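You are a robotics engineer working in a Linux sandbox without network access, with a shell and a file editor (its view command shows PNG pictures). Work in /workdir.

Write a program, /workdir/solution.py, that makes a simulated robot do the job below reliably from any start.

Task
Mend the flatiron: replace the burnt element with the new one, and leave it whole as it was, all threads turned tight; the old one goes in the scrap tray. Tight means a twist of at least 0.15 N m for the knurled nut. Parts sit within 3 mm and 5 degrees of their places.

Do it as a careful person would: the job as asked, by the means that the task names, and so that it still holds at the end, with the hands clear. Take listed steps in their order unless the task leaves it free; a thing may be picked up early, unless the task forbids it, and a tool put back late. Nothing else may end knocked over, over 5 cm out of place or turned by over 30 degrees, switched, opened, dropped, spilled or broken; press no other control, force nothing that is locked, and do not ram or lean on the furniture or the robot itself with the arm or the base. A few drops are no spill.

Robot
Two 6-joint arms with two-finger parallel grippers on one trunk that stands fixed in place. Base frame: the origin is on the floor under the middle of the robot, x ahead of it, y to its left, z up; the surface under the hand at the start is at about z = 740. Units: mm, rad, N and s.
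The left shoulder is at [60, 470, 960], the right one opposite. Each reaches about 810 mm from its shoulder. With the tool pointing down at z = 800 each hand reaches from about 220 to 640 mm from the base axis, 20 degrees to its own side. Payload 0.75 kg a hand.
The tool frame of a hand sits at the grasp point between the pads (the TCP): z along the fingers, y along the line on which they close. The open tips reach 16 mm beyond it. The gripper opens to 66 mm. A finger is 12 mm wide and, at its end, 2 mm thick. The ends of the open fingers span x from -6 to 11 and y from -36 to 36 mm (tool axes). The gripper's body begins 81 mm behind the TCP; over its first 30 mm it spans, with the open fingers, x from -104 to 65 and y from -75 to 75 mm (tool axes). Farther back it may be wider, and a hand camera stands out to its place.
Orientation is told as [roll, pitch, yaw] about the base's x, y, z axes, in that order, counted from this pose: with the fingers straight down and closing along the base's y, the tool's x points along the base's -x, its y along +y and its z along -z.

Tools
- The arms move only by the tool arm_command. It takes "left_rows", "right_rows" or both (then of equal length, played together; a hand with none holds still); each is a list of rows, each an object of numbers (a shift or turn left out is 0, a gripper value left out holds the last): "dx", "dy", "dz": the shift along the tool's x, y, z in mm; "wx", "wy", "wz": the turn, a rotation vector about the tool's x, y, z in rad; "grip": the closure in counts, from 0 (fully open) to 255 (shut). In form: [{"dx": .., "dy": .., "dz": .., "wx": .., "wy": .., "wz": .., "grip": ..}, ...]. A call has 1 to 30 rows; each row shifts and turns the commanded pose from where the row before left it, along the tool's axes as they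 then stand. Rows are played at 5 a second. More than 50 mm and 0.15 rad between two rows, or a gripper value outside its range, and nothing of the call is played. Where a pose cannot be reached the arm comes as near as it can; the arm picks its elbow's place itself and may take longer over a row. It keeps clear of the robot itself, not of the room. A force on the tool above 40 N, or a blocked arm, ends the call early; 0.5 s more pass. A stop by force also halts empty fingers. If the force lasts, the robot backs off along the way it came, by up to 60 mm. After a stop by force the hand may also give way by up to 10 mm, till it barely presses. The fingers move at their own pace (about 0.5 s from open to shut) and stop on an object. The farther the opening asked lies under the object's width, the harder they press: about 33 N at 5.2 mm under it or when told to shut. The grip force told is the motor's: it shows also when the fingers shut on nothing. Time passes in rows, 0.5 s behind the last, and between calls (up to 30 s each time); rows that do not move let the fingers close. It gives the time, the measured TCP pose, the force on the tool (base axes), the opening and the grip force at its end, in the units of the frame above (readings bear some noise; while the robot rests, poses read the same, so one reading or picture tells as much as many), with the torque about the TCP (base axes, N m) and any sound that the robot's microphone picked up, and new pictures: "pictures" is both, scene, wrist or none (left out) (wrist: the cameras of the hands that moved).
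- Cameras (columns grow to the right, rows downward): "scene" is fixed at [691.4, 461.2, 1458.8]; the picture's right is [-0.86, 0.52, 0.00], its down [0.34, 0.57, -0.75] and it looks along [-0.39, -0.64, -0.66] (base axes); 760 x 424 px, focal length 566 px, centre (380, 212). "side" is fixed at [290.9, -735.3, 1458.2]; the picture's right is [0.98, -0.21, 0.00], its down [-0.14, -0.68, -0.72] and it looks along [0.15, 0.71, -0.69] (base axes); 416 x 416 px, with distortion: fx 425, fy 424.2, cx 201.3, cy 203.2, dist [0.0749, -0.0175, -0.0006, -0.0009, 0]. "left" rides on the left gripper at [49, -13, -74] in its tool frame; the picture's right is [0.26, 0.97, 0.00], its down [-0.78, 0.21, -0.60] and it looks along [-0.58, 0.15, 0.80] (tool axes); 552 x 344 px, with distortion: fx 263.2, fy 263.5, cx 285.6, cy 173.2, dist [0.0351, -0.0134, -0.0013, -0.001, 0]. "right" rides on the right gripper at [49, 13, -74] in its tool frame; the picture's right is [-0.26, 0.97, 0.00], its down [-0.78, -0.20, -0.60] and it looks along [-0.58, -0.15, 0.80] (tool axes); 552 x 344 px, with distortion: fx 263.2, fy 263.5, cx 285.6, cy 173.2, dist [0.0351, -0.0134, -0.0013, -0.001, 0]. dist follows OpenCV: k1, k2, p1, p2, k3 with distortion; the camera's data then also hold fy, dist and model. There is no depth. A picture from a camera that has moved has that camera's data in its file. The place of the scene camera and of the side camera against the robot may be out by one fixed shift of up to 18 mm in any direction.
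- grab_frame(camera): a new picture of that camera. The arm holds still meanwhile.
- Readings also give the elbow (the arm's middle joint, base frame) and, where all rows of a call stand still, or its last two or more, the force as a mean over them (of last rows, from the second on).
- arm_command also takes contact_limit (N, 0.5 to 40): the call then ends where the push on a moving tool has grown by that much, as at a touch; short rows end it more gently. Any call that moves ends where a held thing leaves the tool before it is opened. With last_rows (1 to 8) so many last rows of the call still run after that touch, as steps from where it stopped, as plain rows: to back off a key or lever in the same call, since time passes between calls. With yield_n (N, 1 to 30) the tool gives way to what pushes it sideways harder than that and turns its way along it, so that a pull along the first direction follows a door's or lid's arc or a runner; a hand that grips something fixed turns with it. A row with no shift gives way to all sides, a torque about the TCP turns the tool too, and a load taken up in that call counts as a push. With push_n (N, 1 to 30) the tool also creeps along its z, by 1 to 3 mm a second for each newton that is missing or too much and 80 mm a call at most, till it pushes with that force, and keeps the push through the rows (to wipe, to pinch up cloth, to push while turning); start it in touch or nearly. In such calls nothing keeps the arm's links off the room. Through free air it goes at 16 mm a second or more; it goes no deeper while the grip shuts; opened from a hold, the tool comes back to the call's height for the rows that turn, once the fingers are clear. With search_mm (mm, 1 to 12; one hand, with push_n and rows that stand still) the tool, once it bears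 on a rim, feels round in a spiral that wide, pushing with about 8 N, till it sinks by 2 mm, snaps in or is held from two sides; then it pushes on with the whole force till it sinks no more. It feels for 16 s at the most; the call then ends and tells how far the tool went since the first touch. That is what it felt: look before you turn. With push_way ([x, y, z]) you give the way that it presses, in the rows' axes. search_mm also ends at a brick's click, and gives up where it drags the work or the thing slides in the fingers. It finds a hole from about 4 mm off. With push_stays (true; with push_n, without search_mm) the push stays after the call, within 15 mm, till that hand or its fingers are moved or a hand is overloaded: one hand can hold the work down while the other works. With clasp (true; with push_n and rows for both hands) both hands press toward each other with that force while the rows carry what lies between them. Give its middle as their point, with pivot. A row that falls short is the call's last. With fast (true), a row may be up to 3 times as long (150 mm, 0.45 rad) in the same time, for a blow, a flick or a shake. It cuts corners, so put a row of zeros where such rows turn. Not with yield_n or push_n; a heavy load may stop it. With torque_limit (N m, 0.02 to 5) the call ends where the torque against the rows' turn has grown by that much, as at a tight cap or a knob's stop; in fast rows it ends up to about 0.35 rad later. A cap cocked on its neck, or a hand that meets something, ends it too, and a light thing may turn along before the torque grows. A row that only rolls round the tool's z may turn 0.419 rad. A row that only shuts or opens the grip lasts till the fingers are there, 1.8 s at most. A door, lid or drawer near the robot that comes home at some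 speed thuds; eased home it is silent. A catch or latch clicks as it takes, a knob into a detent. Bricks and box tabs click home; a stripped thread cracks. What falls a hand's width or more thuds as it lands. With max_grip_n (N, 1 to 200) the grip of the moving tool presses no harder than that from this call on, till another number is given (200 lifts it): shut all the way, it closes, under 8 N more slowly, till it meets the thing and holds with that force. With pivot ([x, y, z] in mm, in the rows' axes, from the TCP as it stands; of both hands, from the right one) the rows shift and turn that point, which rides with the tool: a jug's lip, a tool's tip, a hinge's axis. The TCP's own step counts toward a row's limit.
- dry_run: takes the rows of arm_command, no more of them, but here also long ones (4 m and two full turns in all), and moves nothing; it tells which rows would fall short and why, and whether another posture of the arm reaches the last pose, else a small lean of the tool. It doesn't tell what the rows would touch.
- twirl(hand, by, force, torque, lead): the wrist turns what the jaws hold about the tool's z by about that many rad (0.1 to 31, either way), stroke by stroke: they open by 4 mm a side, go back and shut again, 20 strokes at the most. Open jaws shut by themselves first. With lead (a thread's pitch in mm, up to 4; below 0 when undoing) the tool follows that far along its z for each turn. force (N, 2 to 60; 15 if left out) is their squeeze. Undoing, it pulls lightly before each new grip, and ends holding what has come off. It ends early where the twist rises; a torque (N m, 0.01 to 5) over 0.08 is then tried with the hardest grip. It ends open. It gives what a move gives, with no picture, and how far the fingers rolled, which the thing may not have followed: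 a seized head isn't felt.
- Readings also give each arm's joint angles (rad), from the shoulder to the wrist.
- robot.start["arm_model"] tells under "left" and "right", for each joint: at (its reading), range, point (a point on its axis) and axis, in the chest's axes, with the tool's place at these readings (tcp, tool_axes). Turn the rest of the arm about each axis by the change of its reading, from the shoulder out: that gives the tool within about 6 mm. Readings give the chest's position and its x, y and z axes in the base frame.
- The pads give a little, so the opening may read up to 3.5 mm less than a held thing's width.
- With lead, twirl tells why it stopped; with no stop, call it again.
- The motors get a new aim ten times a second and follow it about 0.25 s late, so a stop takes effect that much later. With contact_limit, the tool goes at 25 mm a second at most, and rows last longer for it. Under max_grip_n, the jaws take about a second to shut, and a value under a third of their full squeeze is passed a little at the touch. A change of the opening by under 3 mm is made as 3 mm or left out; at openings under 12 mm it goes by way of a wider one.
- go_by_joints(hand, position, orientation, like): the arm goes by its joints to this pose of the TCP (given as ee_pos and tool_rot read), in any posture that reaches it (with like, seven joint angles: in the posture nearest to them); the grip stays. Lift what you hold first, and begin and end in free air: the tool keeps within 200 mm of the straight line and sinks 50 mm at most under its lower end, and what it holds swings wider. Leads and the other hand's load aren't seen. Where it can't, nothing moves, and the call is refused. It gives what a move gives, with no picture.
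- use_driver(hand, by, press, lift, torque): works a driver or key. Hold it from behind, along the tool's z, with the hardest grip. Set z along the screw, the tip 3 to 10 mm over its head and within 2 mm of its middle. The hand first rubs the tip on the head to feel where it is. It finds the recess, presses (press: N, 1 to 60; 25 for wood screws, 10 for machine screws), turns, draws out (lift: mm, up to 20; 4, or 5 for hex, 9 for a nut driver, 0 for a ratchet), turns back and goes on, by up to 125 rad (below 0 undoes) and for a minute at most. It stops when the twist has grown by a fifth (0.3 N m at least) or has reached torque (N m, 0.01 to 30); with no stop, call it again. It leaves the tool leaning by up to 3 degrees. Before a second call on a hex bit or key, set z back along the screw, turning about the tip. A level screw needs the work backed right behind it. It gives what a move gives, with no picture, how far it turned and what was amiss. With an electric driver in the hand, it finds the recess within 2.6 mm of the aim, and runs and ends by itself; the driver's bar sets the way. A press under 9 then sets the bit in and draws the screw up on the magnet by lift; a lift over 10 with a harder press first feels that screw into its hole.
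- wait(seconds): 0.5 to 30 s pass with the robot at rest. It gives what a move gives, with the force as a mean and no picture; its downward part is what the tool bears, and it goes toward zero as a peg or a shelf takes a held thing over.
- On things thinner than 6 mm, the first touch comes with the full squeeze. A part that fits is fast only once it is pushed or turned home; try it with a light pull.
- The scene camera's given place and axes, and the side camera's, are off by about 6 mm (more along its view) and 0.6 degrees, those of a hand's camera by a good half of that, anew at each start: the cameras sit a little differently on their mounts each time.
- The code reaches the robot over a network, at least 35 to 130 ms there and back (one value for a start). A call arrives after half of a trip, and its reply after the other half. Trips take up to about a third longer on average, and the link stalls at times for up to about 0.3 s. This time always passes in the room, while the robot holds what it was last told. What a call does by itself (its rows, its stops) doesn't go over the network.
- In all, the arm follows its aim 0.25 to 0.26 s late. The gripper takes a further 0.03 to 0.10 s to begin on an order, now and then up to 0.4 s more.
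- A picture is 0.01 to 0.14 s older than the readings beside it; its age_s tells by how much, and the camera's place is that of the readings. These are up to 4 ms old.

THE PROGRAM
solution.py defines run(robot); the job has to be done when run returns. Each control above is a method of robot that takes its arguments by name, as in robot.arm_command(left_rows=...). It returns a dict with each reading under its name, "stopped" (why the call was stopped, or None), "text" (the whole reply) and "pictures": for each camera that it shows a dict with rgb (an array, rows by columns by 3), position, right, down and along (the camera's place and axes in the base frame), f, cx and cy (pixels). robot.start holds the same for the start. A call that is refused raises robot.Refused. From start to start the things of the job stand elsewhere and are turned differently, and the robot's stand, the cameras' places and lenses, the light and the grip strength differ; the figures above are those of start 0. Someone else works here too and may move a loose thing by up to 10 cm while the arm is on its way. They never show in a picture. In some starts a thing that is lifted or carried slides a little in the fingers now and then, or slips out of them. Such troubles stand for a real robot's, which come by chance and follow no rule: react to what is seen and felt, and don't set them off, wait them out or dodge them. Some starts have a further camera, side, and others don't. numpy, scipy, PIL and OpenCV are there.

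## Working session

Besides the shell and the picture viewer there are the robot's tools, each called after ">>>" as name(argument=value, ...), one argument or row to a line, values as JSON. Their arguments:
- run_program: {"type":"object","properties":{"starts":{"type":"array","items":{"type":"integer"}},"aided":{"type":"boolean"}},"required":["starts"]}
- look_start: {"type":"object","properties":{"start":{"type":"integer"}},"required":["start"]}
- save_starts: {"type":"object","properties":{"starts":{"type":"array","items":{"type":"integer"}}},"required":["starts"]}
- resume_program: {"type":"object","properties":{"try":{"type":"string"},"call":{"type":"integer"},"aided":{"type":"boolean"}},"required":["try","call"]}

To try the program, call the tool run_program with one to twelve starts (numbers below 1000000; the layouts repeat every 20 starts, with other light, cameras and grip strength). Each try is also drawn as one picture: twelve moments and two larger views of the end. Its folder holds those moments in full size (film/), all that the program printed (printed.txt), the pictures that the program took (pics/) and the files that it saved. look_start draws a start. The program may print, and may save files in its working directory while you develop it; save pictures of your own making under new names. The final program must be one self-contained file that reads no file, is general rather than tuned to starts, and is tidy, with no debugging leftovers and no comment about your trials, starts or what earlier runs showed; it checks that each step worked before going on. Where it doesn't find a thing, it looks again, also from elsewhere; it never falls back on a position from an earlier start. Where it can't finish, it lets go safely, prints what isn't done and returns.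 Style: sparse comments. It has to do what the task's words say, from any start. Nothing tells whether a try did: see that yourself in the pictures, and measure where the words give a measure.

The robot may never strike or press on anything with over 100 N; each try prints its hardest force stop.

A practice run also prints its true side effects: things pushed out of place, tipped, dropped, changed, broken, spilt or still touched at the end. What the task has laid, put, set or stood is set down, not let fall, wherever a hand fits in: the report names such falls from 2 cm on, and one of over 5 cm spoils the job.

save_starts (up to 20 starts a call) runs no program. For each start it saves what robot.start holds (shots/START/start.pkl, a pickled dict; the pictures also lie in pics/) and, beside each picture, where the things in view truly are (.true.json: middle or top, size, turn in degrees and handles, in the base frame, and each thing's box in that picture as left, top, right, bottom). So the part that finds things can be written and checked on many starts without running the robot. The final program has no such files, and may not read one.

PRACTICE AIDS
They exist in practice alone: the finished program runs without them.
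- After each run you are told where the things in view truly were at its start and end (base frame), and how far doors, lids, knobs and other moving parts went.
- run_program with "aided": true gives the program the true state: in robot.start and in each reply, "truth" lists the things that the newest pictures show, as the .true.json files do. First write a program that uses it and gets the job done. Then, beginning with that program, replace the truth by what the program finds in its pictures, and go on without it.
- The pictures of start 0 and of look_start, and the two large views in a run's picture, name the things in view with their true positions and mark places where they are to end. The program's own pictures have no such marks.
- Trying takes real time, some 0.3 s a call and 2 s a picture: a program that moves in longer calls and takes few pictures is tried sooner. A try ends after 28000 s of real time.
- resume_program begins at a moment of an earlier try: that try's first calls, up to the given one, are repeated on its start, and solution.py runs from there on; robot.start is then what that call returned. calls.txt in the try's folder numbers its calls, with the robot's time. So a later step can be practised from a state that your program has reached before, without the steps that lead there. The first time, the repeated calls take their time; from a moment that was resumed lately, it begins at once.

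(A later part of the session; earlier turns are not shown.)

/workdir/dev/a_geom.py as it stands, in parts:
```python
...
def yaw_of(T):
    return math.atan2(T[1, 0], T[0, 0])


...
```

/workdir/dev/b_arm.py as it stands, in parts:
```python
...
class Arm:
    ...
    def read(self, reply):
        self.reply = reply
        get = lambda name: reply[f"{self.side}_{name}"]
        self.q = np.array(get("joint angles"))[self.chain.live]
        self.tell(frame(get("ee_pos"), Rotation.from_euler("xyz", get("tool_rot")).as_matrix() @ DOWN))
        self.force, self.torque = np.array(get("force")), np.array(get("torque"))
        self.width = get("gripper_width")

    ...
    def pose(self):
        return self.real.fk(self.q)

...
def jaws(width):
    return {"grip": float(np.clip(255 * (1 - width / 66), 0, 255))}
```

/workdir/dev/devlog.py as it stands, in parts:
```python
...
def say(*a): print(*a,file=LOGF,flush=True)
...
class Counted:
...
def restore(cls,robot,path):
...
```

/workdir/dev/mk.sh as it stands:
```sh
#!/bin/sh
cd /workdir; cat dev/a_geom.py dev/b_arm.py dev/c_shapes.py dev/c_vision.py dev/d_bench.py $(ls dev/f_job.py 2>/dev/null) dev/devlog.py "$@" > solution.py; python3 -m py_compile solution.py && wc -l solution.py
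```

>>> resume_program(
  try="018_start1",
  call=330,
  aided=true,
)

```text
start 1: the program ran to its end; ended at 1059 s after 206 calls; force stops 0; side effects: ir nut0 is still touched; picture: runs/023_start1/film.png
truly, at the start (base frame, mm): new element middle [360.0, 206.0, 773.0], turned -90.0 degrees; iron cover middle [360.0, -38.0, 804.0], turned -90.0 degrees; knurled nut middle [360.0, -102.0, 802.0], turned -90.0 degrees; knurled nut middle [360.0, 53.0, 802.0], turned -90.0 degrees; scrap top [420.0, -243.0, 756.0], turned -90.0 degrees; sole plate middle [360.0, -39.0, 779.0], turned -90.0 degrees; iron repair board middle [420.0, 0.0, 751.0], turned -90.0 degrees; scrap tray middle [420.0, -243.0, 763.0], turned -90.0 degrees; thread cop middle [390.0, 375.0, 775.0], turned -90.0 degrees; binding tape roll middle [308.0, 375.0, 750.0], turned -90.0 degrees; wedge pusher middle [472.0, 375.0, 791.0], turned -90.0 degrees; coil drift middle [532.0, 375.0, 803.0], turned -90.0 degrees
truly, at the end (base frame, mm): new element middle [361.0, -33.0, 773.0], turned -90.0 degrees; pressure plate middle [361.0, -33.0, 774.0], turned -90.0 degrees; iron cover middle [361.0, -36.0, 804.0], turned -90.0 degrees; knurled nut middle [361.0, -100.0, 802.0], turned -177.0 degrees; knurled nut middle [298.0, 99.0, 760.0], turned 61.0 degrees; burnt element middle [424.0, -241.0, 767.0], turned 0.0 degrees; scrap top [420.0, -242.0, 756.0], turned -90.0 degrees; sole plate middle [361.0, -37.0, 779.0], turned -90.0 degrees; iron repair board middle [420.0, 1.0, 751.0], turned -90.0 degrees; scrap tray middle [420.0, -242.0, 763.0], turned -90.0 degrees; thread cop middle [390.0, 375.0, 775.0], turned -90.0 degrees; wedge pusher middle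 [472.0, 375.0, 791.0], turned -90.0 degrees; binding tape roll middle [308.0, 375.0, 750.0], turned -90.0 degrees; duster middle [403.0, 563.0, 771.0], its own corners [[386.0, 565.0, 751.0], [421.0, 477.0, 764.0], [403.0, 604.0, 767.0], [433.0, 662.0, 768.0]], 18% lying open; coil drift middle [532.0, 375.0, 803.0], turned -90.0 degrees; tool stand middle [502.0, 375.0, 754.0], turned -90.0 degrees
failed at 10 tighten the front nut Trouble('the front nut does not turn tight')
```

```bash
cd /workdir && cat > dev/lg.sh <<'EOF'
#!/bin/sh
# compact log view: lg.sh run from to
sed -n "/$2/,/${3:-NEVER}/p" /workdir/runs/$1/log.txt | sed -E 's/ (new eleme|iron cove|knurled n|burnt ele|sole plat|pressure )\[.*([0-9.]+s)$//; s/  +/ /g; s/\[ /[/g; s/ \]/]/g' | grep -v "snap\|^ plan\|^ offset" | cut -c1-${W:-150}
EOF
chmod +x dev/lg.sh; dev/lg.sh 023_start1 "step 7" "checkpoint 9"
```

```text
==== step 7 put back the pressure plate
#331 3s t=619.5 3r l p [361.4 12.9 882.6] e [1.3 0.2 0.6] [0.1 -0.3 0.2] F [0.9 -2.1 -2.3] T [-0.1 -0.03 0.05] w 33.7 0.0 
#332 10s t=623.3 16r l p [327.2 419.8 990.9] e [-2.8 -0.2 0.9] [-1.3 -0.6 -0.2] F [3.5 -1.1 0.] T [-0.03 -0.08 0.03] w 33.7 0.2 
#333 17s t=627.2 16r r p [439.9 -43.9 900.4] e [1.3 -0.2 -0.1] [-0.2 0.3 0.4] F [-4.7 -7.4 -1.1] T [0.13 -0.08 0.] w 65.6 0.1 
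#335 25s t=630.6 13r r p [464.2 -96.4 887.5] e [-0.1 1.5 -12.9] [-0.8 1. -0.3] F [6.6 6.7 -0.2] T [-0.02 0.01 -0.02] w 65.6 0.0 
 search pressure plate [334, 336] True [491.44 -51.29 749.21 -0.24 -0.11 -89.55] 0.98 moved [0.4 0.7 -2.8] 1.0s
#337 33s t=634.3 9r r p [492.8 -89. 882.7] e [0.8 -2.3 0.7] [-0.1 -0.4 -0.3] F [0.1 1.1 1.8] T [-0.06 0.13 0.09] w 65.6 0.1 
#338 35s t=635.7 4r r p [491.2 -88.2 808.6] e [-0.7 -1.4 -0.4] [-0.3 0.3 0.1] F [-1.2 -0.9 1.5] T [-0.06 0.12 0.12] w 65.6 0.2 
#339 37s t=636.7 1r r p [491.5 -87.2 808.8] e [-0.5 -0.5 -0.3] [-0.1 0. 0.] F [1.1 -0.4 0.8] T [0. 0.12 0.11] w 31.6 0.1 
 refit [340] True pressure plate 0.79/139 [21.86 131.59 -2.04 -0.29 -0.27 0.44]
#341 40s t=637.9 2r r p [491.8 -73.5 794.4] e [-0.6 0.6 -0.1] [0. 0.3 -0.4] F [-3.6 -2.3 1.4] T [-0.02 0.13 0.12] w 31.6 0.1 
#342 43s t=639.3 4r r p [492.1 -60.8 779.4] e [-0.1 0.4 0.2] [-0.1 0. -0.3] F [-3.9 -3.2 1.] T [0.03 0.13 0.07] w 31.6 0.0 
#343 44s t=640.3 2r r p [493.7 -58.1 775.3] e [1.6 -0.8 0.8] [-0.2 0.1 -0.3] F [-3.6 -2.7 1.9] T [-0.02 0.02 -0.02] w 31.6 0.0 
#344 46s t=641.4 2r r p [491.6 -58.2 773.1] e [-0.5 -0.9 -1.5] [-0.2 0.3 0.1] F [-0.6 -1.4 0.8] T [-0.03 0.01 -0.01] w 31.6 0.1 
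#345 48s t=642.4 2r r p [491.7 -57.4 775.5] e [-0.5 -0. 0.9] [0.3 -0.1 0.2] F [5.5 3.8 -3.3] T [-0.02 0.04 0.1] w 31.6 0.0 
 approach 21.1s
#346 54s t=643.4 1r r p [491.7 -57.5 775.5] e [-0.5 -0.1 0.9] [0.3 -0. 0.3] F [1.5 0.5 -0.3] T [0.05 -0.21 -0.2] w 11.6 32.7 
 clasp 6.2s
#347 67s t=646.0 10r r p [492.9 -56.7 799.] e [1.2 0.8 -1.5] [-0.3 -0. 0.1] F [2.4 1.8 -8.4] T [-0.11 -0.12 -0.03] w 11.6 33.5 
 refit [348] True pressure plate 0.56/82 [20.54 132.46 21.42 -0.42 -0.66 0.29]
 lift 14.3s
#349 73s t=649.5 12r r p [496.4 -54.9 857.6] e [3.5 1.8 3.4] [0.6 -0.9 -0.1] F [1.3 0.1 -8.4] T [0.02 -0.11 -0.14] w 11.6 33.2 
#350 78s t=652.1 10r r p [359.8 -35.2 857.6] e [-0.3 1.7 3.4] [-0. -0.3 0.2] F [3.9 5.4 -7.1] T [-0.12 0.05 0.07] w 11.6 32.7 
#351 80s t=653.1 2r r p [360.4 -37. 844.4] e [0.2 -0.2 -0.] [0.1 -0.6 0.4] F [-0.2 -0.3 -2.3] T [-0.06 0.09 0.14] w 11.6 33.3 
#352 88s t=656.4 13r l p [196.8 36.3 938.9] e [3.4 2.1 0.] [0.7 -1.2 -0.4] F [0.1 4.7 -1.3] T [-0.1 0.05 -0.03] w 33.7 0.0 
#353 91s t=657.8 1r l p [196.5 36.2 938.9] e [3. 2. 0.] [0.6 -1.1 -0.5] F [0.1 1. 0.2] T [-0.01 0. -0.02] w 65.6 0.0 
#355 99s t=661.0 12r l p [332.2 103.1 907.9] e [-2.5 -1.8 1.] [-0.5 0.5 0.6] F [-2.2 2.2 0.4] T [-0.01 -0.08 -0.01] w 65.6 0.0 
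 watch 19.6s
 refit [357, 354, 356] True pressure plate 0.67/448 [4.54 0.55 67.32 0.09 0.1 0.58] sole 0.82/206 [359.3 -26.98 752.25 0.02 0.2 -90.11]
#358 108s t=663.9 2r r p [363.5 -33.1 838.7] e [3.3 -0.6 1.4] [0.1 -0. -0.6] F [-2.9 -4. -2.9] T [-0.08 0.05 0.1] w 11.6 32.6 
#359 109s t=664.9 2r r p [361.6 -32.6 836.8] e [1.4 -0. -0.5] [-0. 0.1 -0.2] F [-1.6 -0.6 -3.2] T [-0.04 -0.08 -0.11] w 11.6 33.2 
#360 111s t=666.0 2r r p [359.8 -32.3 838.2] e [-0.4 0.2 0.9] [-0. 0.1 -0.] F [4.2 4. -7.3] T [-0.04 0.02 0.06] w 11.6 33.1 
#361 113s t=667.0 2r r p [360. -32.4 837.4] e [-0.2 0.1 0.1] [-0. -0.4 0.2] F [3.9 3.9 -7.3] T [-0.07 0.09 0.11] w 11.6 33.0 
#362 115s t=668.0 2r r p [360. -32.4 837.4] e [-0.2 0.1 0.1] [-0. -0.4 0.2] F [4.5 4.8 -7.5] T [-0.03 0.11 0.09] w 11.6 32.8 
#363 116s t=669.0 2r r p [360. -32.4 837.4] e [-0.2 0.1 0.1] [-0. -0.4 0.2] F [4.9 4.2 -7.7] T [-0.07 0.12 0.1] w 11.6 33.0 
#364 118s t=670.0 2r r p [360. -32.4 837.4] e [-0.2 0.1 0.1] [-0. -0.4 0.2] F [3.4 4.3 -7.8] T [-0.1 0.11 0.07] w 11.6 33.3 
#365 121s t=671.0 2r r p [360. -32.4 837.4] e [-0.2 0.1 0.1] [-0. -0.4 0.2] F [3.6 4.2 -7.5] T [-0.08 0.11 0.07] w 11.6 33.2 
 trim [[0.16, 0.05, 0.15], [-0.3, 0.05, 0.05]]
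#366 129s t=673.1 7r r p [360.1 -33. 826.] e [0.1 -0.6 0.2] [0. 0.1 0.2] F [0.7 0.4 -2.3] T [-0.07 0.09 0.13] w 11.6 32.9 
 thread True 27.0s
#367 137s t=674.5 4r r p [359.7 -33.3 818.] e [-0.4 -0.3 -1.] [-0.2 0.2 -0.1] F [-1.2 -1.1 -2.9] T [-0.03 -0.13 -0.07] w 11.6 33.0 
 refit [369, 368] True pressure plate 0.75/260 [1.54 0.38 39.04 0.62 0.52 0.45] sole 0.88/74 [359.91 -25.54 752.47 0.02 0.2 -89.82]
#370 162s t=678.0 8r r p [361.2 -30.7 788.9] e [1.5 0.7 1.9] [0.4 -0.4 0.5] F [-1.7 -4.8 -0.6] T [-0.19 0.13 0.22] w 11.6 33.1 
#371 168s t=679.0 1r r p [362.4 -28.1 791.1] e [2.7 3.4 4.1] [0.6 -0.4 -0.] F [-0.9 -2.6 0.5] T [0.03 0.13 0.06] w 31.6 0.1 
#372 171s t=680.6 5r r p [360.7 -60.1 823.7] e [-1.4 -2.7 -1.6] [-0.2 -0. -0.3] F [3.2 2.8 -3.8] T [0.01 -0.09 -0.1] w 31.6 0.1 
 release 9.1s
 refit [373, 374] True pressure plate 0.92/353 [-0.05 0.83 9.55 -0.59 0.26 0.07] sole 0.92/268 [360.64 -25.4 751.9 -0.03 0.14 -89.63]
==== checkpoint 7 at call 374, 174s
==== step 8 leave the burnt element in the scrap tray
==== checkpoint 8 at call 374, 174s
==== step 9 put back the cover
#375 176s t=682.4 3r r p [358.5 -63. 879.6] e [-2.1 -2.9 -2.4] [-0.6 0.3 0.1] F [1.3 0.6 -2.1] T [-0.01 -0.06 -0.06] w 31.6 0.0 
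#376 182s t=685.7 13r r p [327.5 -418.6 990.9] e [-2.5 1.4 0.9] [0.7 -0.3 0.] F [1.1 0.2 -0.8] T [0.05 -0.07 -0.04] w 31.6 0.0 
#377 189s t=689.9 18r l p [418.8 197.8 897.1] e [-2.3 -1.8 -0.5] [-0.7 0.3 -0.5] F [-4.4 3.1 -0.3] T [-0.06 -0.06 0.01] w 65.6 0.0 
#379 196s t=693.3 13r l p [442.2 256.1 895.7] e [1.7 -2.6 -1.9] [-0.4 0.1 0.] F [5.2 -2.2 -0.4] T [-0.03 0.06 0.04] w 65.6 0.0 
 search cover [378, 380] True [474.55 214.86 751.34 -0.26 -0.04 -90.15] 0.87 moved [0.6 -0.1 -0.7] 1.9s
#381 206s t=697.2 6r l p [472.6 214.7 881.3] e [-2.5 0.6 -0.7] [0. 0.5 0.3] F [-4.4 1.9 0.3] T [-0.03 -0.11 0.01] w 65.6 0.1 
#382 208s t=698.2 2r l p [473.8 213.8 874.9] e [-1.3 -0.3 0.4] [-0.1 0.2 -0.2] F [-0.1 0. 1.2] T [0.01 0.1 0.] w 65.6 0.1 
#383 210s t=699.2 1r l p [474.5 215.5 873.6] e [-0.6 1.4 -0.8] [0.4 0.2 -0.2] F [-1.4 -0.1 1.2] T [-0.07 -0.03 0.01] w 41.5 0.0 
 refit [384] True cover 0.98/124 [-239.63 115.6 -1.17 -0.24 -0.18 -0.49]
#385 213s t=700.4 2r l p [476. 212. 856.7] e [0.8 -0.9 1.4] [-0.2 -0.1 -0.] F [-0.1 -1.3 2.6] T [0.09 0.02 -0.01] w 41.5 0.0 
#386 215s t=701.4 2r l p [476. 214. 855.3] e [0.9 1.1 -0.] [0.2 -0.2 -0.1] F [0.4 0.8 1.3] T [-0.01 0.08 0.02] w 41.5 0.0 
#387 216s t=702.4 2r l p [474.2 211.8 855.] e [-0.9 -1.1 -0.3] [-0.4 0.2 -0.] F [2.1 -0.6 1.5] T [0.1 0.04 -0.05] w 41.5 0.0 
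#388 219s t=703.8 4r l p [476. 211.3 835.4] e [0.9 -0.2 0.] [-0.4 0.1 0.3] F [1.6 -1.1 1.6] T [0.04 0.09 -0.01] w 41.5 0.0 
#389 221s t=704.8 2r l p [474.8 211.4 829.4] e [-0.3 0.3 0.] [0. -0.1 -0.1] F [0.5 0.9 1.3] T [0. 0.16 -0.01] w 41.5 0.1 
 approach 21.3s
#390 233s t=706.3 1r l p [474.7 211.5 828.9] e [-0.4 0.4 -0.5] [0.1 0. -0.1] F [-1.8 1.6 3.8] T [-0.06 0.06 0.] w 18.7 32.8 
 clasp 12.0s
#391 241s t=707.9 5r l p [474.4 212.1 849.8] e [-0.3 0.6 -4.1] [0.3 0.4 -0.1] F [0.5 0.1 -5.9] T [-0.14 -0.05 0.02] w 18.7 32.9 
 refit [392] True cover 0.97/57 [-239.45 114.21 18.45 -0.34 -0.6 -0.9]
 lift 9.8s
#393 246s t=709.8 4r l p [474.2 212.6 906.9] e [-0.1 0.4 -0.4] [0.2 0.1 0.2] F [0.5 0. -5.7] T [-0.12 -0.06 0.02] w 18.7 33.6 
#394 252s t=713.5 15r l p [360.7 -29.7 907.7] e [-0.5 -0.7 0.4] [0.1 -0.6 0.3] F [-6.4 8.1 -4.4] T [-0.14 -0.01 0.01] w 18.7 32.9 
#395 254s t=714.5 2r l p [361.6 -30.4 899.7] e [0.4 -1.4 2.] [0.1 -0.7 0.2] F [-4.3 4.2 -2.6] T [-0.14 -0.02 -0.01] w 18.7 33.8 
#396 260s t=717.6 12r r p [154.1 -103.9 971.9] e [2.2 -1.9 -3.4] [-0.6 -1.1 -0.2] F [0.4 -3.7 -0.8] T [0.06 0.04 0.02] w 31.6 0.0 
#397 262s t=718.6 1r r p [154.5 -103.9 971.8] e [2.6 -1.9 -3.5] [-0.7 -1.3 -0.2] F [0.7 -2.6 0.2] T [0.05 0.05 0.07] w 65.6 0.1 
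#399 267s t=721.0 8r r p [229.4 -172.4 969.9] e [-0.9 1.1 -0.5] [0.2 -0.3 0.3] F [-1.3 -0.4 -1.6] T [0.09 -0.08 0.] w 65.6 0.1 
#400 271s t=723.0 7r r p [306.3 -240.8 971.2] e [0.3 2.2 2.2] [0.8 -0.4 0.2] F [-2.2 -1. -0.6] T [0.02 -0.15 -0.05] w 65.6 0.0 
 watch 18.4s
 refit [402, 398, 401] True cover 0.76/474 [-2.36 1.21 68.33 0.3 1.15 0.33] sole 0.94/176 [360.48 -28.11 751.3 -0.02 0.13 -89.28]
#403 279s t=725.9 2r l p [361.2 -30.2 879.4] e [0.4 0.6 -2.7] [0.5 -0.2 -0.] F [5.7 -10.5 -3.8] T [0.1 0.01 -0.05] w 18.7 32.9 
#404 281s t=726.9 2r l p [361.5 -30.5 881.3] e [0.7 0.3 -0.7] [0.2 -0. -0.] F [6.3 -10.4 -3.5] T [0.05 0. -0.02] w 18.7 33.0 
#405 283s t=727.9 2r l p [361.5 -30.5 881.3] e [0.7 0.3 -0.7] [0.2 -0. -0.] F [6.4 -10. -3.4] T [0.06 0.03 0.02] w 18.7 33.2 
#406 286s t=728.9 2r l p [361.1 -31.1 881.6] e [0.2 -0.3 -0.5] [-0.2 0.1 0.2] F [6.1 -11.1 -3.4] T [0.07 0.04 -0.05] w 18.7 32.9 
#407 288s t=729.9 2r l p [360.4 -30.7 881.3] e [-0.5 0.1 -0.7] [-0.1 0.4 0.1] F [6.9 -9.8 -3.1] T [-0.06 -0.06 0.06] w 18.7 32.9 
#408 290s t=731.0 2r l p [361.5 -30.2 881.4] e [0.6 0.6 -0.7] [-0.2 0.2 0.1] F [-0.5 -0.3 -5.8] T [-0.07 0.02 0.03] w 18.7 32.8 
#409 293s t=731.9 2r l p [360.6 -31. 881.4] e [-0.2 -0.2 -0.7] [-0.4 0.4 0.1] F [0.1 0.2 -5.2] T [-0.03 -0.07 0.03] w 18.7 32.8 
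 trim [[-0.52, -0.67, -0.14], [-0.83, -0.68, -1.24]]
#410 304s t=734.0 7r l p [361.1 -30.3 869.9] e [0.5 0.6 -0.7] [0.1 0.1 -0.3] F [0.9 -0.6 -0.8] T [0.13 0.01 -0.04] w 18.7 33.1 
 thread True 29.1s
#411 310s t=735.4 4r l p [361.4 -29.8 863.2] e [0.2 0.6 0.3] [-0.1 0. 0.1] F [0.6 -0.6 -0.4] T [0.1 0.03 -0.04] w 18.7 33.3 
 refit [413, 412] True cover 0.92/253 [0.8 0.07 33.03 -0.27 -0.66 -0.43] sole 0.99/70 [360.31 -27.87 751.3 -0.02 0.12 -89.18]
#414 330s t=738.9 7r l p [361.6 -29.3 839.9] e [0.8 0.8 3.6] [-0. -0.3 -0.3] F [-1.9 3.6 8.4] T [-0.06 0.19 -0.07] w 18.7 33.1 
#415 334s t=739.9 1r l p [361.3 -28.8 836.4] e [0.5 1.4 0.2] [0.3 -0.2 -0.3] F [-2.7 3.3 0.1] T [0.04 0. 0.04] w 41.5 0.1 
#416 337s t=741.5 5r l p [361.9 -25.8 886.4] e [0.4 0.3 5.] [-0.3 -0.1 -0.] F [0. -1.1 -1.9] T [-0.07 -0.09 -0.02] w 41.5 0.0 
 release 7.3s
 refit [417, 418] True cover 0.93/344 [-0.63 0.98 10.37 -0.24 -0. -0.15] sole 0.90/79 [360.33 -27.54 751.28 -0.01 0.12 -89.18]
==== checkpoint 9 at call 418, 339s
```

```bash
cd /workdir && W=170 dev/lg.sh 023_start1 "step 10" "Trouble"
```

```text
==== step 10 tighten the front nut
#419 346s t=746.7 20r l p [325. 421.3 987.9] e [-5. 1.3 -2.1] [-0.7 -0.2 -0.2] F [3.5 -0.6 -0.1] T [-0.06 -0.13 0.03] w 41.5 0.1 
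#420 351s t=750.2 14r r p [273.4 -141.3 882.7] e [3.1 -0.5 0.7] [-0.1 -0.3 0.2] F [-2.2 -3.1 0.] T [0.06 -0.07 0.03] w 65.6 0.0 
#422 357s t=753.5 13r r p [288.3 -172.3 878.4] e [0.1 -3. -3.6] [-0.8 0.4 -0.6] F [2.5 4. -2.] T [-0.09 0.08 -0.04] w 65.6 0.0 
 search front nut [421, 423] True [300.61 -142.02 750.93 0. -0. -89.18] 0.92 moved [0.6 -0. -1.1] 0.4s
#424 360s t=755.3 2r r p [299.7 -140.1 883.] e [-0.9 1.2 1.] [-0.1 -0. 0.3] F [-1.8 -2.6 0.3] T [-0.03 -0.02 -0.04] w 65.6 0.0 
#425 361s t=756.5 3r r p [301.1 -141.2 816.1] e [0.5 0.2 0.7] [-0. 0.1 0.1] F [0.6 1.5 1.3] T [-0.13 0.08 0.02] w 65.6 0.0 
#426 362s t=757.5 1r r p [301.3 -141.6 815.2] e [0.7 -0.2 -0.2] [-0. 0.1 0.1] F [0.3 -0.1 1.7] T [-0.05 0.03 0.01] w 31.6 0.0 
 refit [427] True front nut 0.93/40 [113.47 -61.43 -0.15 0.02 -0.12 -0.]
#428 364s t=758.7 2r r p [301.7 -140.8 795.9] e [1.1 0.3 -0.5] [0. 0.1 -0.2] F [1.1 0.8 1.2] T [-0.13 0.08 0.04] w 31.6 0.1 
#429 366s t=759.7 2r r p [301.2 -142.6 794.9] e [0.7 -1.4 -1.5] [-0.1 -0. -0.2] F [1.7 2.7 -1.7] T [-0.05 0.09 -0.04] w 31.6 0.0 
#430 367s t=760.7 2r r p [302.4 -139.9 797.3] e [1.9 1.3 0.9] [0.1 -0.1 0.] F [1. 2.2 -2.6] T [-0.13 0.02 0.01] w 31.6 0.1 
#431 370s t=762.1 4r r p [300.5 -141.3 776.6] e [-0. -0.2 0.2] [0.1 0. 0.1] F [0.7 0.5 1.3] T [-0.11 0.1 0.05] w 31.6 0.0 
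#432 371s t=763.1 2r r p [300.4 -141.2 770.4] e [-0.1 0. -0.] [0.1 -0. 0.1] F [1.4 0.4 1.7] T [-0.08 0.07 0.01] w 31.6 0.0 
 approach 12.9s
#433 378s t=764.1 1r r p [300.4 -141.2 770.3] e [-0.1 0. -0.1] [0.1 -0. 0.1] F [0.5 0. 3.] T [-0.12 0.07 0.08] w 20.7 32.9 
 clasp 6.5s
#434 383s t=765.7 5r r p [300.5 -141.6 793.5] e [0.1 -0.4 -1.8] [-0.3 0.1 -0.2] F [-0.8 0.5 -3.4] T [0.1 -0.1 0.03] w 20.7 33.0 
 refit [435] True front nut 0.82/34 [113.51 -61.01 22.49 -0.02 -0.14 -0.15]
 lift 6.7s
#436 389s t=768.0 6r r p [299.7 -142.7 877.5] e [-1.1 -1.1 -1.] [0. 0.2 0.2] F [0.7 0.4 -3.3] T [0.06 -0.11 0.01] w 20.7 33.3 
#437 393s t=769.6 5r r p [361.9 -105. 877.4] e [0.6 -0.1 -1.1] [-0. 0.1 0.3] F [-2.3 -4.2 -0.3] T [0.11 -0.12 0.01] w 20.7 33.3 
#438 396s t=770.8 3r r p [361.1 -104.3 856.2] e [-0.2 0.5 0.2] [-0.1 0.2 0.2] F [1.2 1.6 1.4] T [-0.13 0.09 -0.02] w 20.7 32.7 
 refit [439] True front nut 0.76/34 [76.53 -0.57 85.51 0.05 4.4 0.23]
 refit [440] True cover 0.83/98 [-2.09 0.51 9.85 -0.01 -0.01 0.09]
#441 402s t=772.9 5r r p [361.8 -99.9 840.1] e [-0.2 1.7 2.5] [0.4 0. -0.1] F [-3. -4.3 0.1] T [0.13 -0.06 -0.01] w 20.7 32.7 
#442 404s t=773.9 2r r p [361.9 -102.1 829.] e [-0.1 -0.5 -1.6] [-0.4 -0.1 -0.1] F [-1. -0.8 1.2] T [0.1 -0.02 0.01] w 20.7 33.0 
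#443 407s t=774.9 2r r p [361.7 -102.5 828.] e [-0.3 -0.8 -2.6] [-0.5 0.1 -0.1] F [-0.2 -0.5 0.8] T [0.04 0.01 -0.01] w 20.7 33.9 
#444 409s t=775.9 2r r p [362.3 -102. 827.9] e [0.2 -0.4 -2.6] [-0.4 -0.3 -0.2] F [0. 0.9 1.7] T [-0.1 0.13 -0.02] w 20.7 32.5 
#445 412s t=776.9 2r r p [362.3 -102. 827.9] e [0.2 -0.4 -2.6] [-0.4 -0.3 -0.2] F [0.5 -0.2 1.5] T [-0.05 0.12 -0.03] w 20.7 32.8 
#446 415s t=777.9 2r r p [362.3 -102. 827.9] e [0.2 -0.4 -2.6] [-0.4 -0.3 -0.2] F [0.7 -0.4 1.8] T [-0.08 0.12 -0.05] w 20.7 33.2 
#447 417s t=778.9 2r r p [362.3 -102. 827.9] e [0.2 -0.4 -2.6] [-0.4 -0.3 -0.2] F [0.4 0. 0.8] T [-0.1 0.12 -0.02] w 20.7 33.6 
 trim [[0.31, -0.52, -2.61]]
#448 424s t=780.8 6r r p [361.4 -101.4 819.6] e [-0.9 0.7 0.5] [0.1 0.1 0.1] F [-0.5 1.2 1.5] T [-0.1 0.08 -0.01] w 20.7 32.7 
 thread True 21.7s
#449 433s t=782.0 3r r p [361.2 -101.4 817.6] e [-0.2 -0. 2.] [-0. -0. -0.] F [-0.9 -1.2 5.2] T [-0.14 0.15 0.01] w 20.7 32.4 
#450 436s t=783.0 1r r p [361.1 -100.4 815.9] e [-0.3 1. 0.4] [0.3 -0. -0.] F [0.4 1. 1.4] T [-0.15 0.09 0.] w 32.0 0.0 
#451 439s t=784.5 5r r p [360.5 -97. 859.4] e [-0.6 -0.2 -1.4] [-0.4 0.2 -0.2] F [-0.3 0.1 -2.] T [0.06 -0.09 0.01] w 32.0 0.1 
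 release 6.1s
#452 440s t=785.6 2r r p [359.5 -96.7 881.2] e [-0.9 0.3 -0.8] [0. 0. 0.1] F [0.6 0.5 -3.] T [0.06 -0.12 0.] w 32.0 0.1 
#453 447s t=789.0 14r r p [306.5 -28. 900.6] e [-1.3 0.1 0.1] [-0.1 -0.1 0.3] F [-1. -3.1 0.8] T [-0.04 0.03 0.02] w 32.0 0.1 
#454 448s t=790.0 1r r p [306.6 -27.8 901.] e [-1.2 0.3 0.5] [-0.1 -0.1 0.3] F [-3.4 -5.4 -0.5] T [0.12 -0.08 0.01] w 66.0 0.0 
#456 454s t=793.4 13r r p [342.7 -76.2 897.9] e [-1.4 -0.4 -2.6] [0.1 -0. -0.1] F [3.7 6.3 -0.4] T [-0.14 0.08 -0.04] w 66.0 0.0 
 search cover [455, 457] True [360.85 -25.41 761.18 -0.27 0.03 -89.35] 0.96 moved [0. 0.1 0.] 1.9s
#458 461s t=796.6 3r r p [362.5 -101.8 883.2] e [0.9 0.3 1.2] [0. -0.1 -0.1] F [4.2 5.4 -1.] T [-0.13 0.08 -0.02] w 66.0 0.1 
#459 463s t=797.6 2r r p [361.8 -102.2 866.4] e [0.1 -0.1 2.8] [0.1 -0.1 -0.1] F [0.7 -0.1 1.5] T [-0.14 0.07 -0.01] w 66.0 0.1 
#460 464s t=798.6 1r r p [362. -102.2 865.9] e [0.3 -0.1 2.2] [0.1 0.1 -0.] F [-0.9 -0.7 1.1] T [-0.02 -0.04 0.] w 32.0 0.0 
 refit [461] True cover 0.88/144 [-0.38 -0.23 9.96 -0.25 0.02 0.05]
#462 467s t=800.4 5r r p [362. -101.8 840.1] e [0.5 -0.1 -0.6] [0.1 0.1 -0.1] F [0.6 0.5 1.6] T [-0.13 0.08 0.02] w 32.0 0.0 
#463 470s t=801.6 3r r p [361.9 -101.3 825.2] e [0.5 0.4 0.6] [-0. 0.2 0.3] F [0.7 -0.2 2.6] T [-0.16 0.04 0.02] w 32.0 0.1 
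#464 472s t=802.4 1r r p [361.9 -101.3 825.2] e [0.5 0.4 0.6] [-0. 0.2 0.3] F [0.8 1. 1.3] T [-0.12 0.05 0.02] w 32.0 0.1 
#465 473s t=803.4 2r r p [362.4 -101.8 818.4] e [0.9 -0.1 -0.3] [-0.2 -0.2 -0.3] F [0.4 0.8 1.5] T [-0.1 0.09 0.01] w 32.0 0.0 
#466 475s t=804.4 2r r p [361.4 -102.5 816.1] e [-0.1 -0.8 -2.6] [-0.1 -0.1 0.1] F [3.6 4. -2.2] T [0.04 -0.02 0.01] w 32.0 0.1 
#467 477s t=805.4 2r r p [361.4 -101.6 819.1] e [-0.1 0.1 0.4] [0. -0.1 -0.1] F [-0.4 -0.2 -3.2] T [0.12 -0.12 0.02] w 32.0 0.1 
#468 478s t=806.2 1r r p [361.4 -101.5 819.1] e [-0.1 0.2 0.4] [0. -0.1 -0.1] F [1.7 0.9 -0.5] T [0.06 0.02 0.] w 32.0 0.1 
#469 534s t=815.7 30r r p [361.8 -102. 818.8] e [0.3 -0.3 0.1] [0. -0. 0.6] F [-1. -1.5 0.5] T [0.03 -0.13 0.03] w 20.7 20.0 
 strokes 0.03 undone 5.43 lag6 -0.3 [([361.0, -103.0, 807.0], 40.0), ([297.0, 98.0, 760.0], 61.0)] 63.9s
#470 580s t=825.0 30r r p [361.6 -102. 818.7] e [0.1 -0.3 0.] [0. -0. 0.5] F [-0.4 -0.1 -0.9] T [-0.08 0.01 0.03] w 20.7 22.0 
 strokes 0.03 undone 4.86 lag6 -0.1 [([361.0, -102.0, 807.0], -141.0), ([297.0, 98.0, 760.0], 61.0)] 46.5s
#471 628s t=834.5 30r r p [361.5 -101.5 818.6] e [0. 0.2 -0.1] [0.1 -0.1 0.5] F [-0.3 0.2 -0.3] T [0.13 -0.03 0.] w 21.1 19.8 
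 strokes 0.0 undone 4.3 lag6 -0.0 [([361.0, -102.0, 806.0], 45.0), ([297.0, 98.0, 760.0], 61.0)] 48.0s
#472 675s t=843.3 30r r p [361.4 -101.7 818.9] e [-0.1 0. 0.2] [0.1 -0. 0.5] F [0.1 -0.6 -0.6] T [-0.07 0.11 0.] w 20.7 19.7 
 strokes 0.0 undone 3.73 lag6 -0.1 [([360.0, -102.0, 806.0], -124.0), ([297.0, 98.0, 760.0], 61.0)] 46.4s
#473 681s t=844.3 1r r p [361.4 -101.8 818.9] e [-0.1 -0.1 0.2] [0. -0.1 0.1] F [-0.5 -1.4 -1.] T [0.05 -0.03 -0.02] w 29.9 0.1 
#474 683s t=845.3 2r r p [361.7 -101.9 817.5] e [0.2 -0.2 1.1] [-0.1 -0.1 0.1] F [-1.1 -1.7 0.5] T [-0.1 0.1 -0.02] w 29.9 0.0 
#475 684s t=846.1 1r r p [361.7 -101.9 817.6] e [0.2 -0.2 1.2] [-0.1 -0.1 0.1] F [0.2 1. -0.2] T [-0.03 0.07 -0.01] w 29.9 0.0 
#476 732s t=855.8 30r r p [361.8 -102. 817.6] e [0.3 -0.3 1.2] [-0.1 -0.1 0.2] F [-0.3 -0.4 0.7] T [0.03 0.08 0.01] w 20.7 19.3 
 strokes 0.01 undone 3.16 lag6 0.3 [([361.0, -102.0, 805.0], 54.0), ([297.0, 98.0, 760.0], 61.0)] 57.2s
#477 779s t=864.6 30r r p [361.7 -101.6 817.7] e [0.2 0.1 1.3] [0. -0.2 0.6] F [1.5 2.7 -0.7] T [-0.06 0.13 -0.03] w 19.7 15.5 
 strokes -0.03 undone 2.59 lag6 -0.0 [([361.0, -102.0, 805.0], -115.0), ([297.0, 98.0, 760.0], 61.0)] 47.6s
#478 826s t=874.2 30r r p [362.1 -102.3 817.8] e [0.6 -0.6 1.4] [-0. -0.1 0.7] F [-0.8 -0.8 1.] T [0.1 -0.13 0.07] w 21.1 19.8 
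 strokes 0.07 undone 2.02 lag6 -0.3 [([361.0, -102.0, 804.0], 44.0), ([297.0, 98.0, 760.0], 61.0)] 46.7s
#479 831s t=875.2 1r r p [362.1 -102.3 817.8] e [0.6 -0.6 1.4] [-0.1 -0.1 0.3] F [-0.8 -1.8 -1.2] T [0.04 -0.05 -0.01] w 29.9 0.2 
#480 832s t=876.2 2r r p [361.7 -101.8 815.7] e [0.2 -0.1 1.] [0.1 -0.1 -0.1] F [-1.3 -1.7 1.] T [-0.05 0. 0.04] w 29.9 0.2 
#481 834s t=877.0 1r r p [361.9 -101.7 815.7] e [0.4 0. 1.] [0.1 -0.1 -0.1] F [1. 1.6 0.] T [0.01 -0.03 0.] w 29.9 0.0 
#482 886s t=886.3 30r r p [361.6 -102.2 815.3] e [0.1 -0.5 0.6] [0. -0. 0.6] F [0.3 -0.7 0.4] T [-0.01 0.03 0.1] w 21.1 19.7 
 strokes 0.1 undone 1.45 lag6 -0.2 [([361.0, -102.0, 804.0], -137.0), ([297.0, 98.0, 760.0], 61.0)] 59.6s
#483 949s t=895.9 30r r p [361.5 -102.2 815.4] e [0. -0.5 0.7] [0.1 0. 0.5] F [-0.4 1.2 0.] T [-0.01 -0.01 0.02] w 21.1 20.1 
 strokes 0.02 undone 0.89 lag6 -0.1 [([361.0, -102.0, 803.0], 47.0), ([297.0, 98.0, 760.0], 61.0)] 62.7s
#484 1011s t=904.9 30r r p [362.1 -102.7 814.9] e [0.6 -1. 0.2] [0.1 -0.1 0.1] F [-0.7 -0.8 -0.7] T [-0.02 0.1 0.] w 19.7 15.2 
 strokes 0.0 undone 0.32 lag6 0.2 [([361.0, -102.0, 803.0], -116.0), ([297.0, 98.0, 760.0], 61.0)] 62.8s
#485 1060s t=914.6 30r r p [361.7 -102. 815.2] e [0.2 -0.3 0.5] [0.2 -0.1 0.6] F [-0.7 0.5 -0.5] T [0.08 0.02 0.02] w 20.7 19.5 
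 strokes 0.02 undone -0.25 lag6 -0.3 [([361.0, -102.0, 802.0], 56.0), ([297.0, 98.0, 760.0], 61.0)] 48.3s
#486 1065s t=915.6 1r r p [361.8 -102. 815.3] e [0.3 -0.3 0.6] [0.1 -0.1 0.1] F [0.7 2.2 -0.7] T [0.04 0.03 -0.02] w 29.9 0.0 
#487 1066s t=916.6 2r r p [361.9 -101.1 812.8] e [0.4 0.6 0.1] [0.2 0. 0.1] F [-1. -0.7 1.4] T [-0.16 0.06 -0.05] w 29.9 0.1 
#488 1067s t=917.4 1r r p [361.9 -101.2 812.8] e [0.4 0.5 0.1] [0.2 0. 0.1] F [1.6 1.8 -0.9] T [-0.09 0.1 -0.01] w 29.9 0.1 
#489 1123s t=926.2 30r r p [362.8 -102.1 813.3] e [1.3 -0.3 0.6] [0.1 0.1 0.6] F [-0.1 -1.1 -0.2] T [-0.01 -0.04 0.04] w 19.7 17.7 
 strokes 0.04 undone -0.82 lag6 -0.1 [([362.0, -101.0, 802.0], -115.0), ([297.0, 98.0, 760.0], 61.0)] 63.1s
#490 1185s t=936.6 30r r p [362.9 -106.6 812.5] e [1.4 -4.9 -0.2] [-0.5 0.4 1.6] F [-3.3 -6. 3.2] T [0.01 -0.12 0.2] w 19.0 13.4 
 strokes 0.2 undone -1.39 lag6 -1.2 [([362.0, -101.0, 802.0], -161.0), ([297.0, 98.0, 760.0], 61.0)] 61.8s
#491 1189s t=937.6 1r r p [362.7 -103.4 812.5] e [1.2 -1.6 -0.2] [0.1 -0. 0.4] F [-0.1 -0.7 -0.2] T [-0.1 0.04 0.] w 30.3 0.0 
#492 1191s t=938.6 2r r p [362.6 -101.4 813.3] e [1.1 0.4 0.6] [0.1 0.1 0.1] F [-3.5 -4.8 -0.1] T [0.11 -0.13 0.03] w 30.3 0.0 
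#493 1193s t=939.6 2r r p [361.2 -102.9 810.9] e [-0.3 -1.2 -1.7] [-0.2 0.1 -0.1] F [1.2 0.6 1.3] T [-0.02 0.07 -0.06] w 30.3 0.0 
#494 1194s t=940.6 2r r p [361.9 -101. 813.1] e [0.4 0.7 0.4] [0.1 0.1 0.2] F [1.1 -1. -2.5] T [0.07 -0.11 0.02] w 30.3 0.1 
#495 1196s t=941.4 1r r p [361.8 -101. 813.1] e [0.3 0.7 0.4] [0.1 0.1 0.2] F [0.6 -0.1 -0.2] T [0.02 0.03 0.] w 30.3 0.1 
#496 1252s t=951.2 30r r p [362.3 -106.8 813.] e [0.8 -5.1 0.3] [-1. 0.6 1.6] F [-5.1 -6.9 4.5] T [-0.08 -0.05 0.2] w 19.0 13.8 
 strokes 0.2 undone -1.95 lag6 -1.2 [([361.0, -100.0, 802.0], -165.0), ([297.0, 98.0, 760.0], 61.0)] 67.3s
#497 1260s t=952.6 1r r p [361.8 -103.3 812.7] e [0.3 -1.6 0.] [-0.4 0.2 0.2] F [-1.1 -1.1 -0.8] T [-0.11 0.05 0.06] w 29.9 0.0 
#498 1261s t=953.6 2r r p [361.4 -101.6 811.6] e [-0.1 0.1 -1.1] [0. -0.1 0.1] F [3. 3.4 0.2] T [-0.14 0.06 -0.01] w 29.9 0.0 
#499 1263s t=954.5 1r r p [361.4 -101.7 811.6] e [-0.1 -0. -1.1] [0. -0.2 0.2] F [-0.7 -0.8 -0.7] T [0.02 -0.06 0.02] w 29.9 0.0 
#500 1314s t=964.3 30r r p [361. -104.8 811.] e [-0.5 -3.1 -1.7] [-0.4 0.2 1.1] F [-2.5 -3.6 6.4] T [-0.1 0.14 0.13] w 20.1 16.1 
 strokes 0.13 undone -2.52 lag6 -0.9 [([360.0, -101.0, 802.0], -172.0), ([297.0, 99.0, 760.0], 61.0)] 62.4s
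#501 1319s t=965.2 1r r p [361. -104.7 811.1] e [-0.5 -3. -1.6] [-0.5 0.2 0.1] F [-1.4 -0.7 -0.8] T [-0.13 0.09 -0.01] w 29.9 0.0 
#502 1321s t=966.3 2r r p [361.3 -102.1 812.5] e [-0.2 -0.4 -0.1] [-0.2 0. 0.1] F [-1.2 -1.8 -0.2] T [0.01 -0.05 0.01] w 29.9 0.0 
#503 1322s t=967.1 1r r p [361.3 -102.1 812.5] e [-0.2 -0.4 -0.1] [-0.2 0. 0.1] F [0.2 0.3 -0.9] T [-0.09 0.04 -0.02] w 29.9 0.0 
#504 1355s t=976.1 30r r p [360.4 -105.7 811.9] e [-1. -4. -0.7] [-0.9 0.4 1.6] F [-5.3 -7.7 5.7] T [0.03 0.03 0.15] w 19.4 15.0 
 strokes 0.15 undone -3.09 lag6 -1.2 [([359.0, -101.0, 802.0], -173.0), ([297.0, 99.0, 760.0], 61.0)] 40.7s
#505 1359s t=977.1 1r r p [361.3 -104.1 811.6] e [-0.2 -2.4 -1.1] [-0.5 0.2 -0.3] F [0.4 -0.3 -1.1] T [-0.11 0.1 0.02] w 30.3 0.0 
#506 1361s t=978.1 2r r p [362. -101.5 812.3] e [0.5 0.2 -0.4] [0.2 -0.1 0.] F [1.3 0.7 -0.5] T [-0.15 0.05 0.02] w 30.3 0.2 
#507 1362s t=978.9 1r r p [362. -101.5 812.3] e [0.5 0.2 -0.4] [0.2 -0.1 0.] F [-0.3 -0.8 -0.9] T [0.07 -0.02 0.01] w 30.3 0.2 
#508 1412s t=988.4 30r r p [361.4 -105.3 811.5] e [-0. -3.6 -1.2] [-0.6 0.2 1.2] F [-4.2 -6.6 5.7] T [0.03 0.02 0.17] w 19.7 15.0 
 strokes 0.17 undone -3.66 lag6 -1.0 [([360.0, -101.0, 802.0], -175.0), ([298.0, 99.0, 760.0], 61.0)] 57.0s
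#509 1416s t=989.4 1r r p [362.1 -103.5 811.3] e [0.6 -1.8 -1.3] [-0.2 0.1 0.2] F [-0.6 -0.3 -0.4] T [-0.13 0.09 0.02] w 29.6 0.1 
#510 1418s t=990.4 2r r p [363.1 -100.5 813.7] e [1.6 1.2 1.1] [0.2 -0.2 0.3] F [-1.1 -1.2 -1.] T [0.1 -0.12 0.05] w 29.6 0.2 
#511 1420s t=991.4 2r r p [362. -100.4 812.4] e [0.5 1.3 -0.2] [0.4 -0.1 -0.1] F [2.7 3.1 0.6] T [-0.12 0.06 0.07] w 29.6 0.1 
#512 1421s t=992.4 2r r p [362. -100.5 812.4] e [0.5 1.2 -0.2] [0.3 -0.1 -0.1] F [-0.1 0.6 -0.9] T [0.08 -0.07 0.] w 29.6 0.1 
#513 1423s t=993.2 1r r p [361.8 -100.8 812.5] e [0.3 0.9 -0.2] [0.2 -0.1 -0.1] F [-0.2 1.9 0.7] T [-0.08 0.1 0.] w 29.6 0.1 
#514 1483s t=1003.3 30r r p [361.5 -104.2 812.2] e [-0. -2.5 -0.5] [-0.6 0.2 0.4] F [-2.8 -5. 0.8] T [0.07 -0.07 0.11] w 20.1 19.2 
 strokes 0.11 undone -4.23 lag6 -0.2 [([360.0, -100.0, 802.0], -176.0), ([298.0, 99.0, 760.0], 61.0)] 71.4s
#515 1489s t=1004.3 1r r p [361.6 -103.9 812.3] e [0.1 -2.2 -0.4] [-0.5 0.2 -0.1] F [-1. -1. 0.1] T [-0.13 0.11 0.] w 29.9 0.0 
#516 1490s t=1005.3 2r r p [360.6 -102.8 812.3] e [-0.9 -1.1 -0.3] [-0.4 0.1 -0.2] F [-0.2 -0.6 -1.] T [-0.11 0.04 0.] w 29.9 0.1 
#517 1492s t=1006.3 2r r p [360.8 -102.5 812.4] e [-0.7 -0.8 -0.2] [-0.3 -0.1 -0.2] F [-0.8 -0.6 -0.2] T [-0.16 0.05 0.02] w 29.9 0.1 
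#518 1494s t=1007.3 2r r p [361.9 -101.6 813.] e [0.4 0.1 0.3] [0. -0.1 0.] F [0.1 1.2 0.6] T [-0.11 0.08 -0.01] w 29.9 0.1 
#519 1496s t=1008.1 1r r p [362. -101.4 813.] e [0.5 0.3 0.3] [0. -0.1 0.] F [1.8 1.5 0.4] T [-0.13 0.09 0.03] w 29.9 0.0 
#520 1539s t=1017.8 30r r p [362. -105. 811.8] e [0.5 -3.3 -0.8] [-0.6 0.1 1.5] F [-2.7 -5.4 0.9] T [0.04 -0.07 0.24] w 19.7 15.0 
 strokes 0.24 undone -4.8 lag6 -1.2 [([361.0, -100.0, 802.0], -176.0), ([298.0, 99.0, 760.0], 61.0)] 56.0s
#521 1544s t=1018.8 1r r p [363.2 -103.1 811.9] e [1.7 -1.4 -0.8] [-0.1 -0.2 0.] F [1.6 0.8 -0.6] T [-0.11 0.03 0.03] w 29.6 0.0 
#522 1545s t=1019.8 2r r p [361.3 -101.6 813.6] e [-0.2 0.1 1.] [-0.1 0.2 -0.2] F [-1.4 -1.6 -0.5] T [0.09 -0.08 0.02] w 29.6 0.1 
#523 1547s t=1020.6 1r r p [361.3 -101.6 813.6] e [-0.2 0.1 1.] [-0.1 0.2 -0.1] F [0. -0.6 -0.7] T [0.02 -0.1 0.02] w 29.6 0.1 
#524 1597s t=1030.6 30r r p [362.1 -104.3 813.9] e [0.7 -2.6 1.2] [-0.7 0.3 1.3] F [-3.3 -6.1 6.7] T [0.05 -0.03 0.23] w 19.7 15.5 
 strokes 0.23 undone -5.36 lag6 -1.1 [([361.0, -100.0, 802.0], -177.0), ([298.0, 99.0, 760.0], 61.0)] 57.8s
#525 1602s t=1031.6 1r r p [363.3 -102.3 813.7] e [1.8 -0.6 1.] [-0.1 -0.2 -0.2] F [1.4 1.7 -1.1] T [-0.12 0.07 0.04] w 29.6 0.0 
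#526 1603s t=1032.6 2r r p [362. -101. 813.8] e [0.5 0.7 1.1] [0. -0.2 -0.1] F [0.5 1.8 -1.3] T [-0.12 0.12 -0.06] w 29.6 0.1 
#527 1606s t=1033.6 2r r p [362.2 -100.7 813.2] e [0.7 1. 0.6] [0.1 -0.3 -0.1] F [2.1 1.7 0.5] T [-0.11 0.1 -0.05] w 29.6 0.1 
#528 1608s t=1034.6 2r r p [361.1 -102.2 811.5] e [-0.4 -0.5 -1.2] [0. -0.1 -0.1] F [2.2 2.3 -0.5] T [-0.11 0.06 0.01] w 29.6 0.1 
#529 1610s t=1035.4 1r r p [361.1 -102.2 811.5] e [-0.4 -0.5 -1.2] [0. -0.1 -0.1] F [-0.5 -0.5 -0.7] T [0.04 -0.02 0.01] w 29.6 0.1 
#530 1662s t=1044.4 30r r p [362.3 -104.8 810.7] e [0.8 -3.1 -1.9] [-0.3 -0.1 1.1] F [-3. -5.1 4.2] T [0.06 0. 0.17] w 19.7 17.5 
 strokes 0.17 undone -5.93 lag6 -1.0 [([361.0, -100.0, 802.0], -178.0), ([298.0, 99.0, 760.0], 61.0)] 65.3s
#531 1667s t=1045.4 1r r p [362.7 -103.7 811.3] e [1.2 -2. -1.4] [-0.1 -0.2 -0.5] F [0.7 0.1 -0.1] T [-0.14 0.09 0.03] w 29.6 0.0 
#532 1669s t=1046.4 2r r p [361.9 -103.2 811.3] e [0.4 -1.5 -1.4] [-0.1 -0.2 -0.3] F [-0.8 -0.9 -0.5] T [-0.05 0. 0.02] w 29.6 0.1 
#533 1670s t=1047.4 2r r p [361.8 -99.6 815.3] e [0.3 2.2 2.6] [0.2 0.1 0.2] F [-2.4 -2.7 -1.] T [0.1 -0.1 0.01] w 29.6 0.0 
#534 1672s t=1048.4 2r r p [361.9 -99.3 814.4] e [0.4 2.4 1.8] [0.3 -0.1 -0.1] F [1.5 3.6 0.6] T [-0.09 0.11 -0.02] w 29.6 0.1 
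#535 1673s t=1049.2 1r r p [362. -99.3 814.5] e [0.5 2.4 1.8] [0.3 -0. -0.2] F [-2. 0.3 -0.5] T [0.03 -0.02 -0.03] w 29.6 0.1 
#536 1735s t=1059.0 30r r p [362.4 -103.5 813.4] e [1. -1.7 0.8] [-0.2 0.1 1.] F [-4.1 -6. 6.7] T [-0.04 -0.02 0.17] w 20.1 18.8 
 strokes 0.17 undone -6.5 lag6 -1.1 [([361.0, -100.0, 802.0], -177.0), ([298.0, 99.0, 760.0], 61.0)] 72.9s
Traceback (most recent call last):
 File "solution.py", line 1538, in play
 say('==== step',k,text); J.persist(step); checkpoint(J,str(k))
 ~~~~~~~~~^^^^^^
 File "solution.py", line 1444, in persist
 return step()
 File "solution.py", line 1400, in screw
 raise Trouble(f"the {nut.name} does not turn tight")
```

```bash
cd /workdir
cat > dev/e15.py <<'EOF'
def run(robot):
    J=restore(Job,Counted(robot),'/workdir/runs/023_start1/ck_9.pkl'); L,R=J.arms; CALLS[0]=489
    def go(rows,**o):
        r=J.robot.arm_command(right_rows=rows,**o); R.read(r)
        say('RES',[{k:round(v,2) for k,v in x.items()} for x in rows][0],'yaw',round(math.degrees(yaw_of(R.pose)),1),R.pose[:3,3].round(1),'Tz',R.torque[2],'F',R.force,R.width,r['right_grip_force'],[(x['centre'],x['yaw']) for x in r['truth'] if x['name'] in('knurled nut','sole plate') and x['centre'][2]>770],r['stopped'],r.get('sound'))
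    at=0
    for k in range(4):
        go([jaws(30)]+[{'wz':(-.45-at)/3}]*3+[{},jaws(0),{}]); at=-.45
        for i in range(9):
            go([{'wz':.1},{},{}]); at+=.1
EOF
dev/mk.sh dev/e15.py
```

```text
1550 solution.py
```

>>> resume_program(
  try="023_start1",
  call=489,
  aided=true,
)

```text
start 1: the program ran to its end; ended at 980 s after 40 calls; force stops 0; side effects: ir nut0 is still touched; picture: runs/024_start1/film.png
truly, at the start (base frame, mm): new element middle [360.0, 206.0, 773.0], turned -90.0 degrees; iron cover middle [360.0, -38.0, 804.0], turned -90.0 degrees; knurled nut middle [360.0, -102.0, 802.0], turned -90.0 degrees; knurled nut middle [360.0, 53.0, 802.0], turned -90.0 degrees; scrap top [420.0, -243.0, 756.0], turned -90.0 degrees; sole plate middle [360.0, -39.0, 779.0], turned -90.0 degrees; iron repair board middle [420.0, 0.0, 751.0], turned -90.0 degrees; scrap tray middle [420.0, -243.0, 763.0], turned -90.0 degrees; thread cop middle [390.0, 375.0, 775.0], turned -90.0 degrees; binding tape roll middle [308.0, 375.0, 750.0], turned -90.0 degrees; wedge pusher middle [472.0, 375.0, 791.0], turned -90.0 degrees; coil drift middle [532.0, 375.0, 803.0], turned -90.0 degrees
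truly, at the end (base frame, mm): new element middle [361.0, -33.0, 773.0], turned -90.0 degrees; pressure plate middle [361.0, -33.0, 774.0], turned -90.0 degrees; iron cover middle [361.0, -36.0, 804.0], turned -90.0 degrees; knurled nut middle [361.0, -100.0, 802.0], turned -171.0 degrees; knurled nut middle [298.0, 99.0, 760.0], turned 61.0 degrees; burnt element middle [424.0, -241.0, 767.0], turned 0.0 degrees; scrap top [420.0, -242.0, 756.0], turned -90.0 degrees; sole plate middle [361.0, -37.0, 779.0], turned -90.0 degrees; iron repair board middle [420.0, 1.0, 751.0], turned -90.0 degrees; scrap tray middle [420.0, -242.0, 763.0], turned -90.0 degrees; thread cop middle [390.0, 375.0, 775.0], turned -90.0 degrees; wedge pusher middle [472.0, 375.0, 791.0], turned -90.0 degrees; binding tape roll middle [308.0, 375.0, 750.0], turned -90.0 degrees; duster middle [403.0, 563.0, 771.0], its own corners [[386.0, 565.0, 751.0], [421.0, 477.0, 764.0], [403.0, 604.0, 767.0], [433.0, 662.0, 768.0]], 18% lying open; coil drift middle [532.0, 375.0, 803.0], turned -90.0 degrees; tool stand middle [502.0, 375.0, 754.0], turned -90.0 degrees
```

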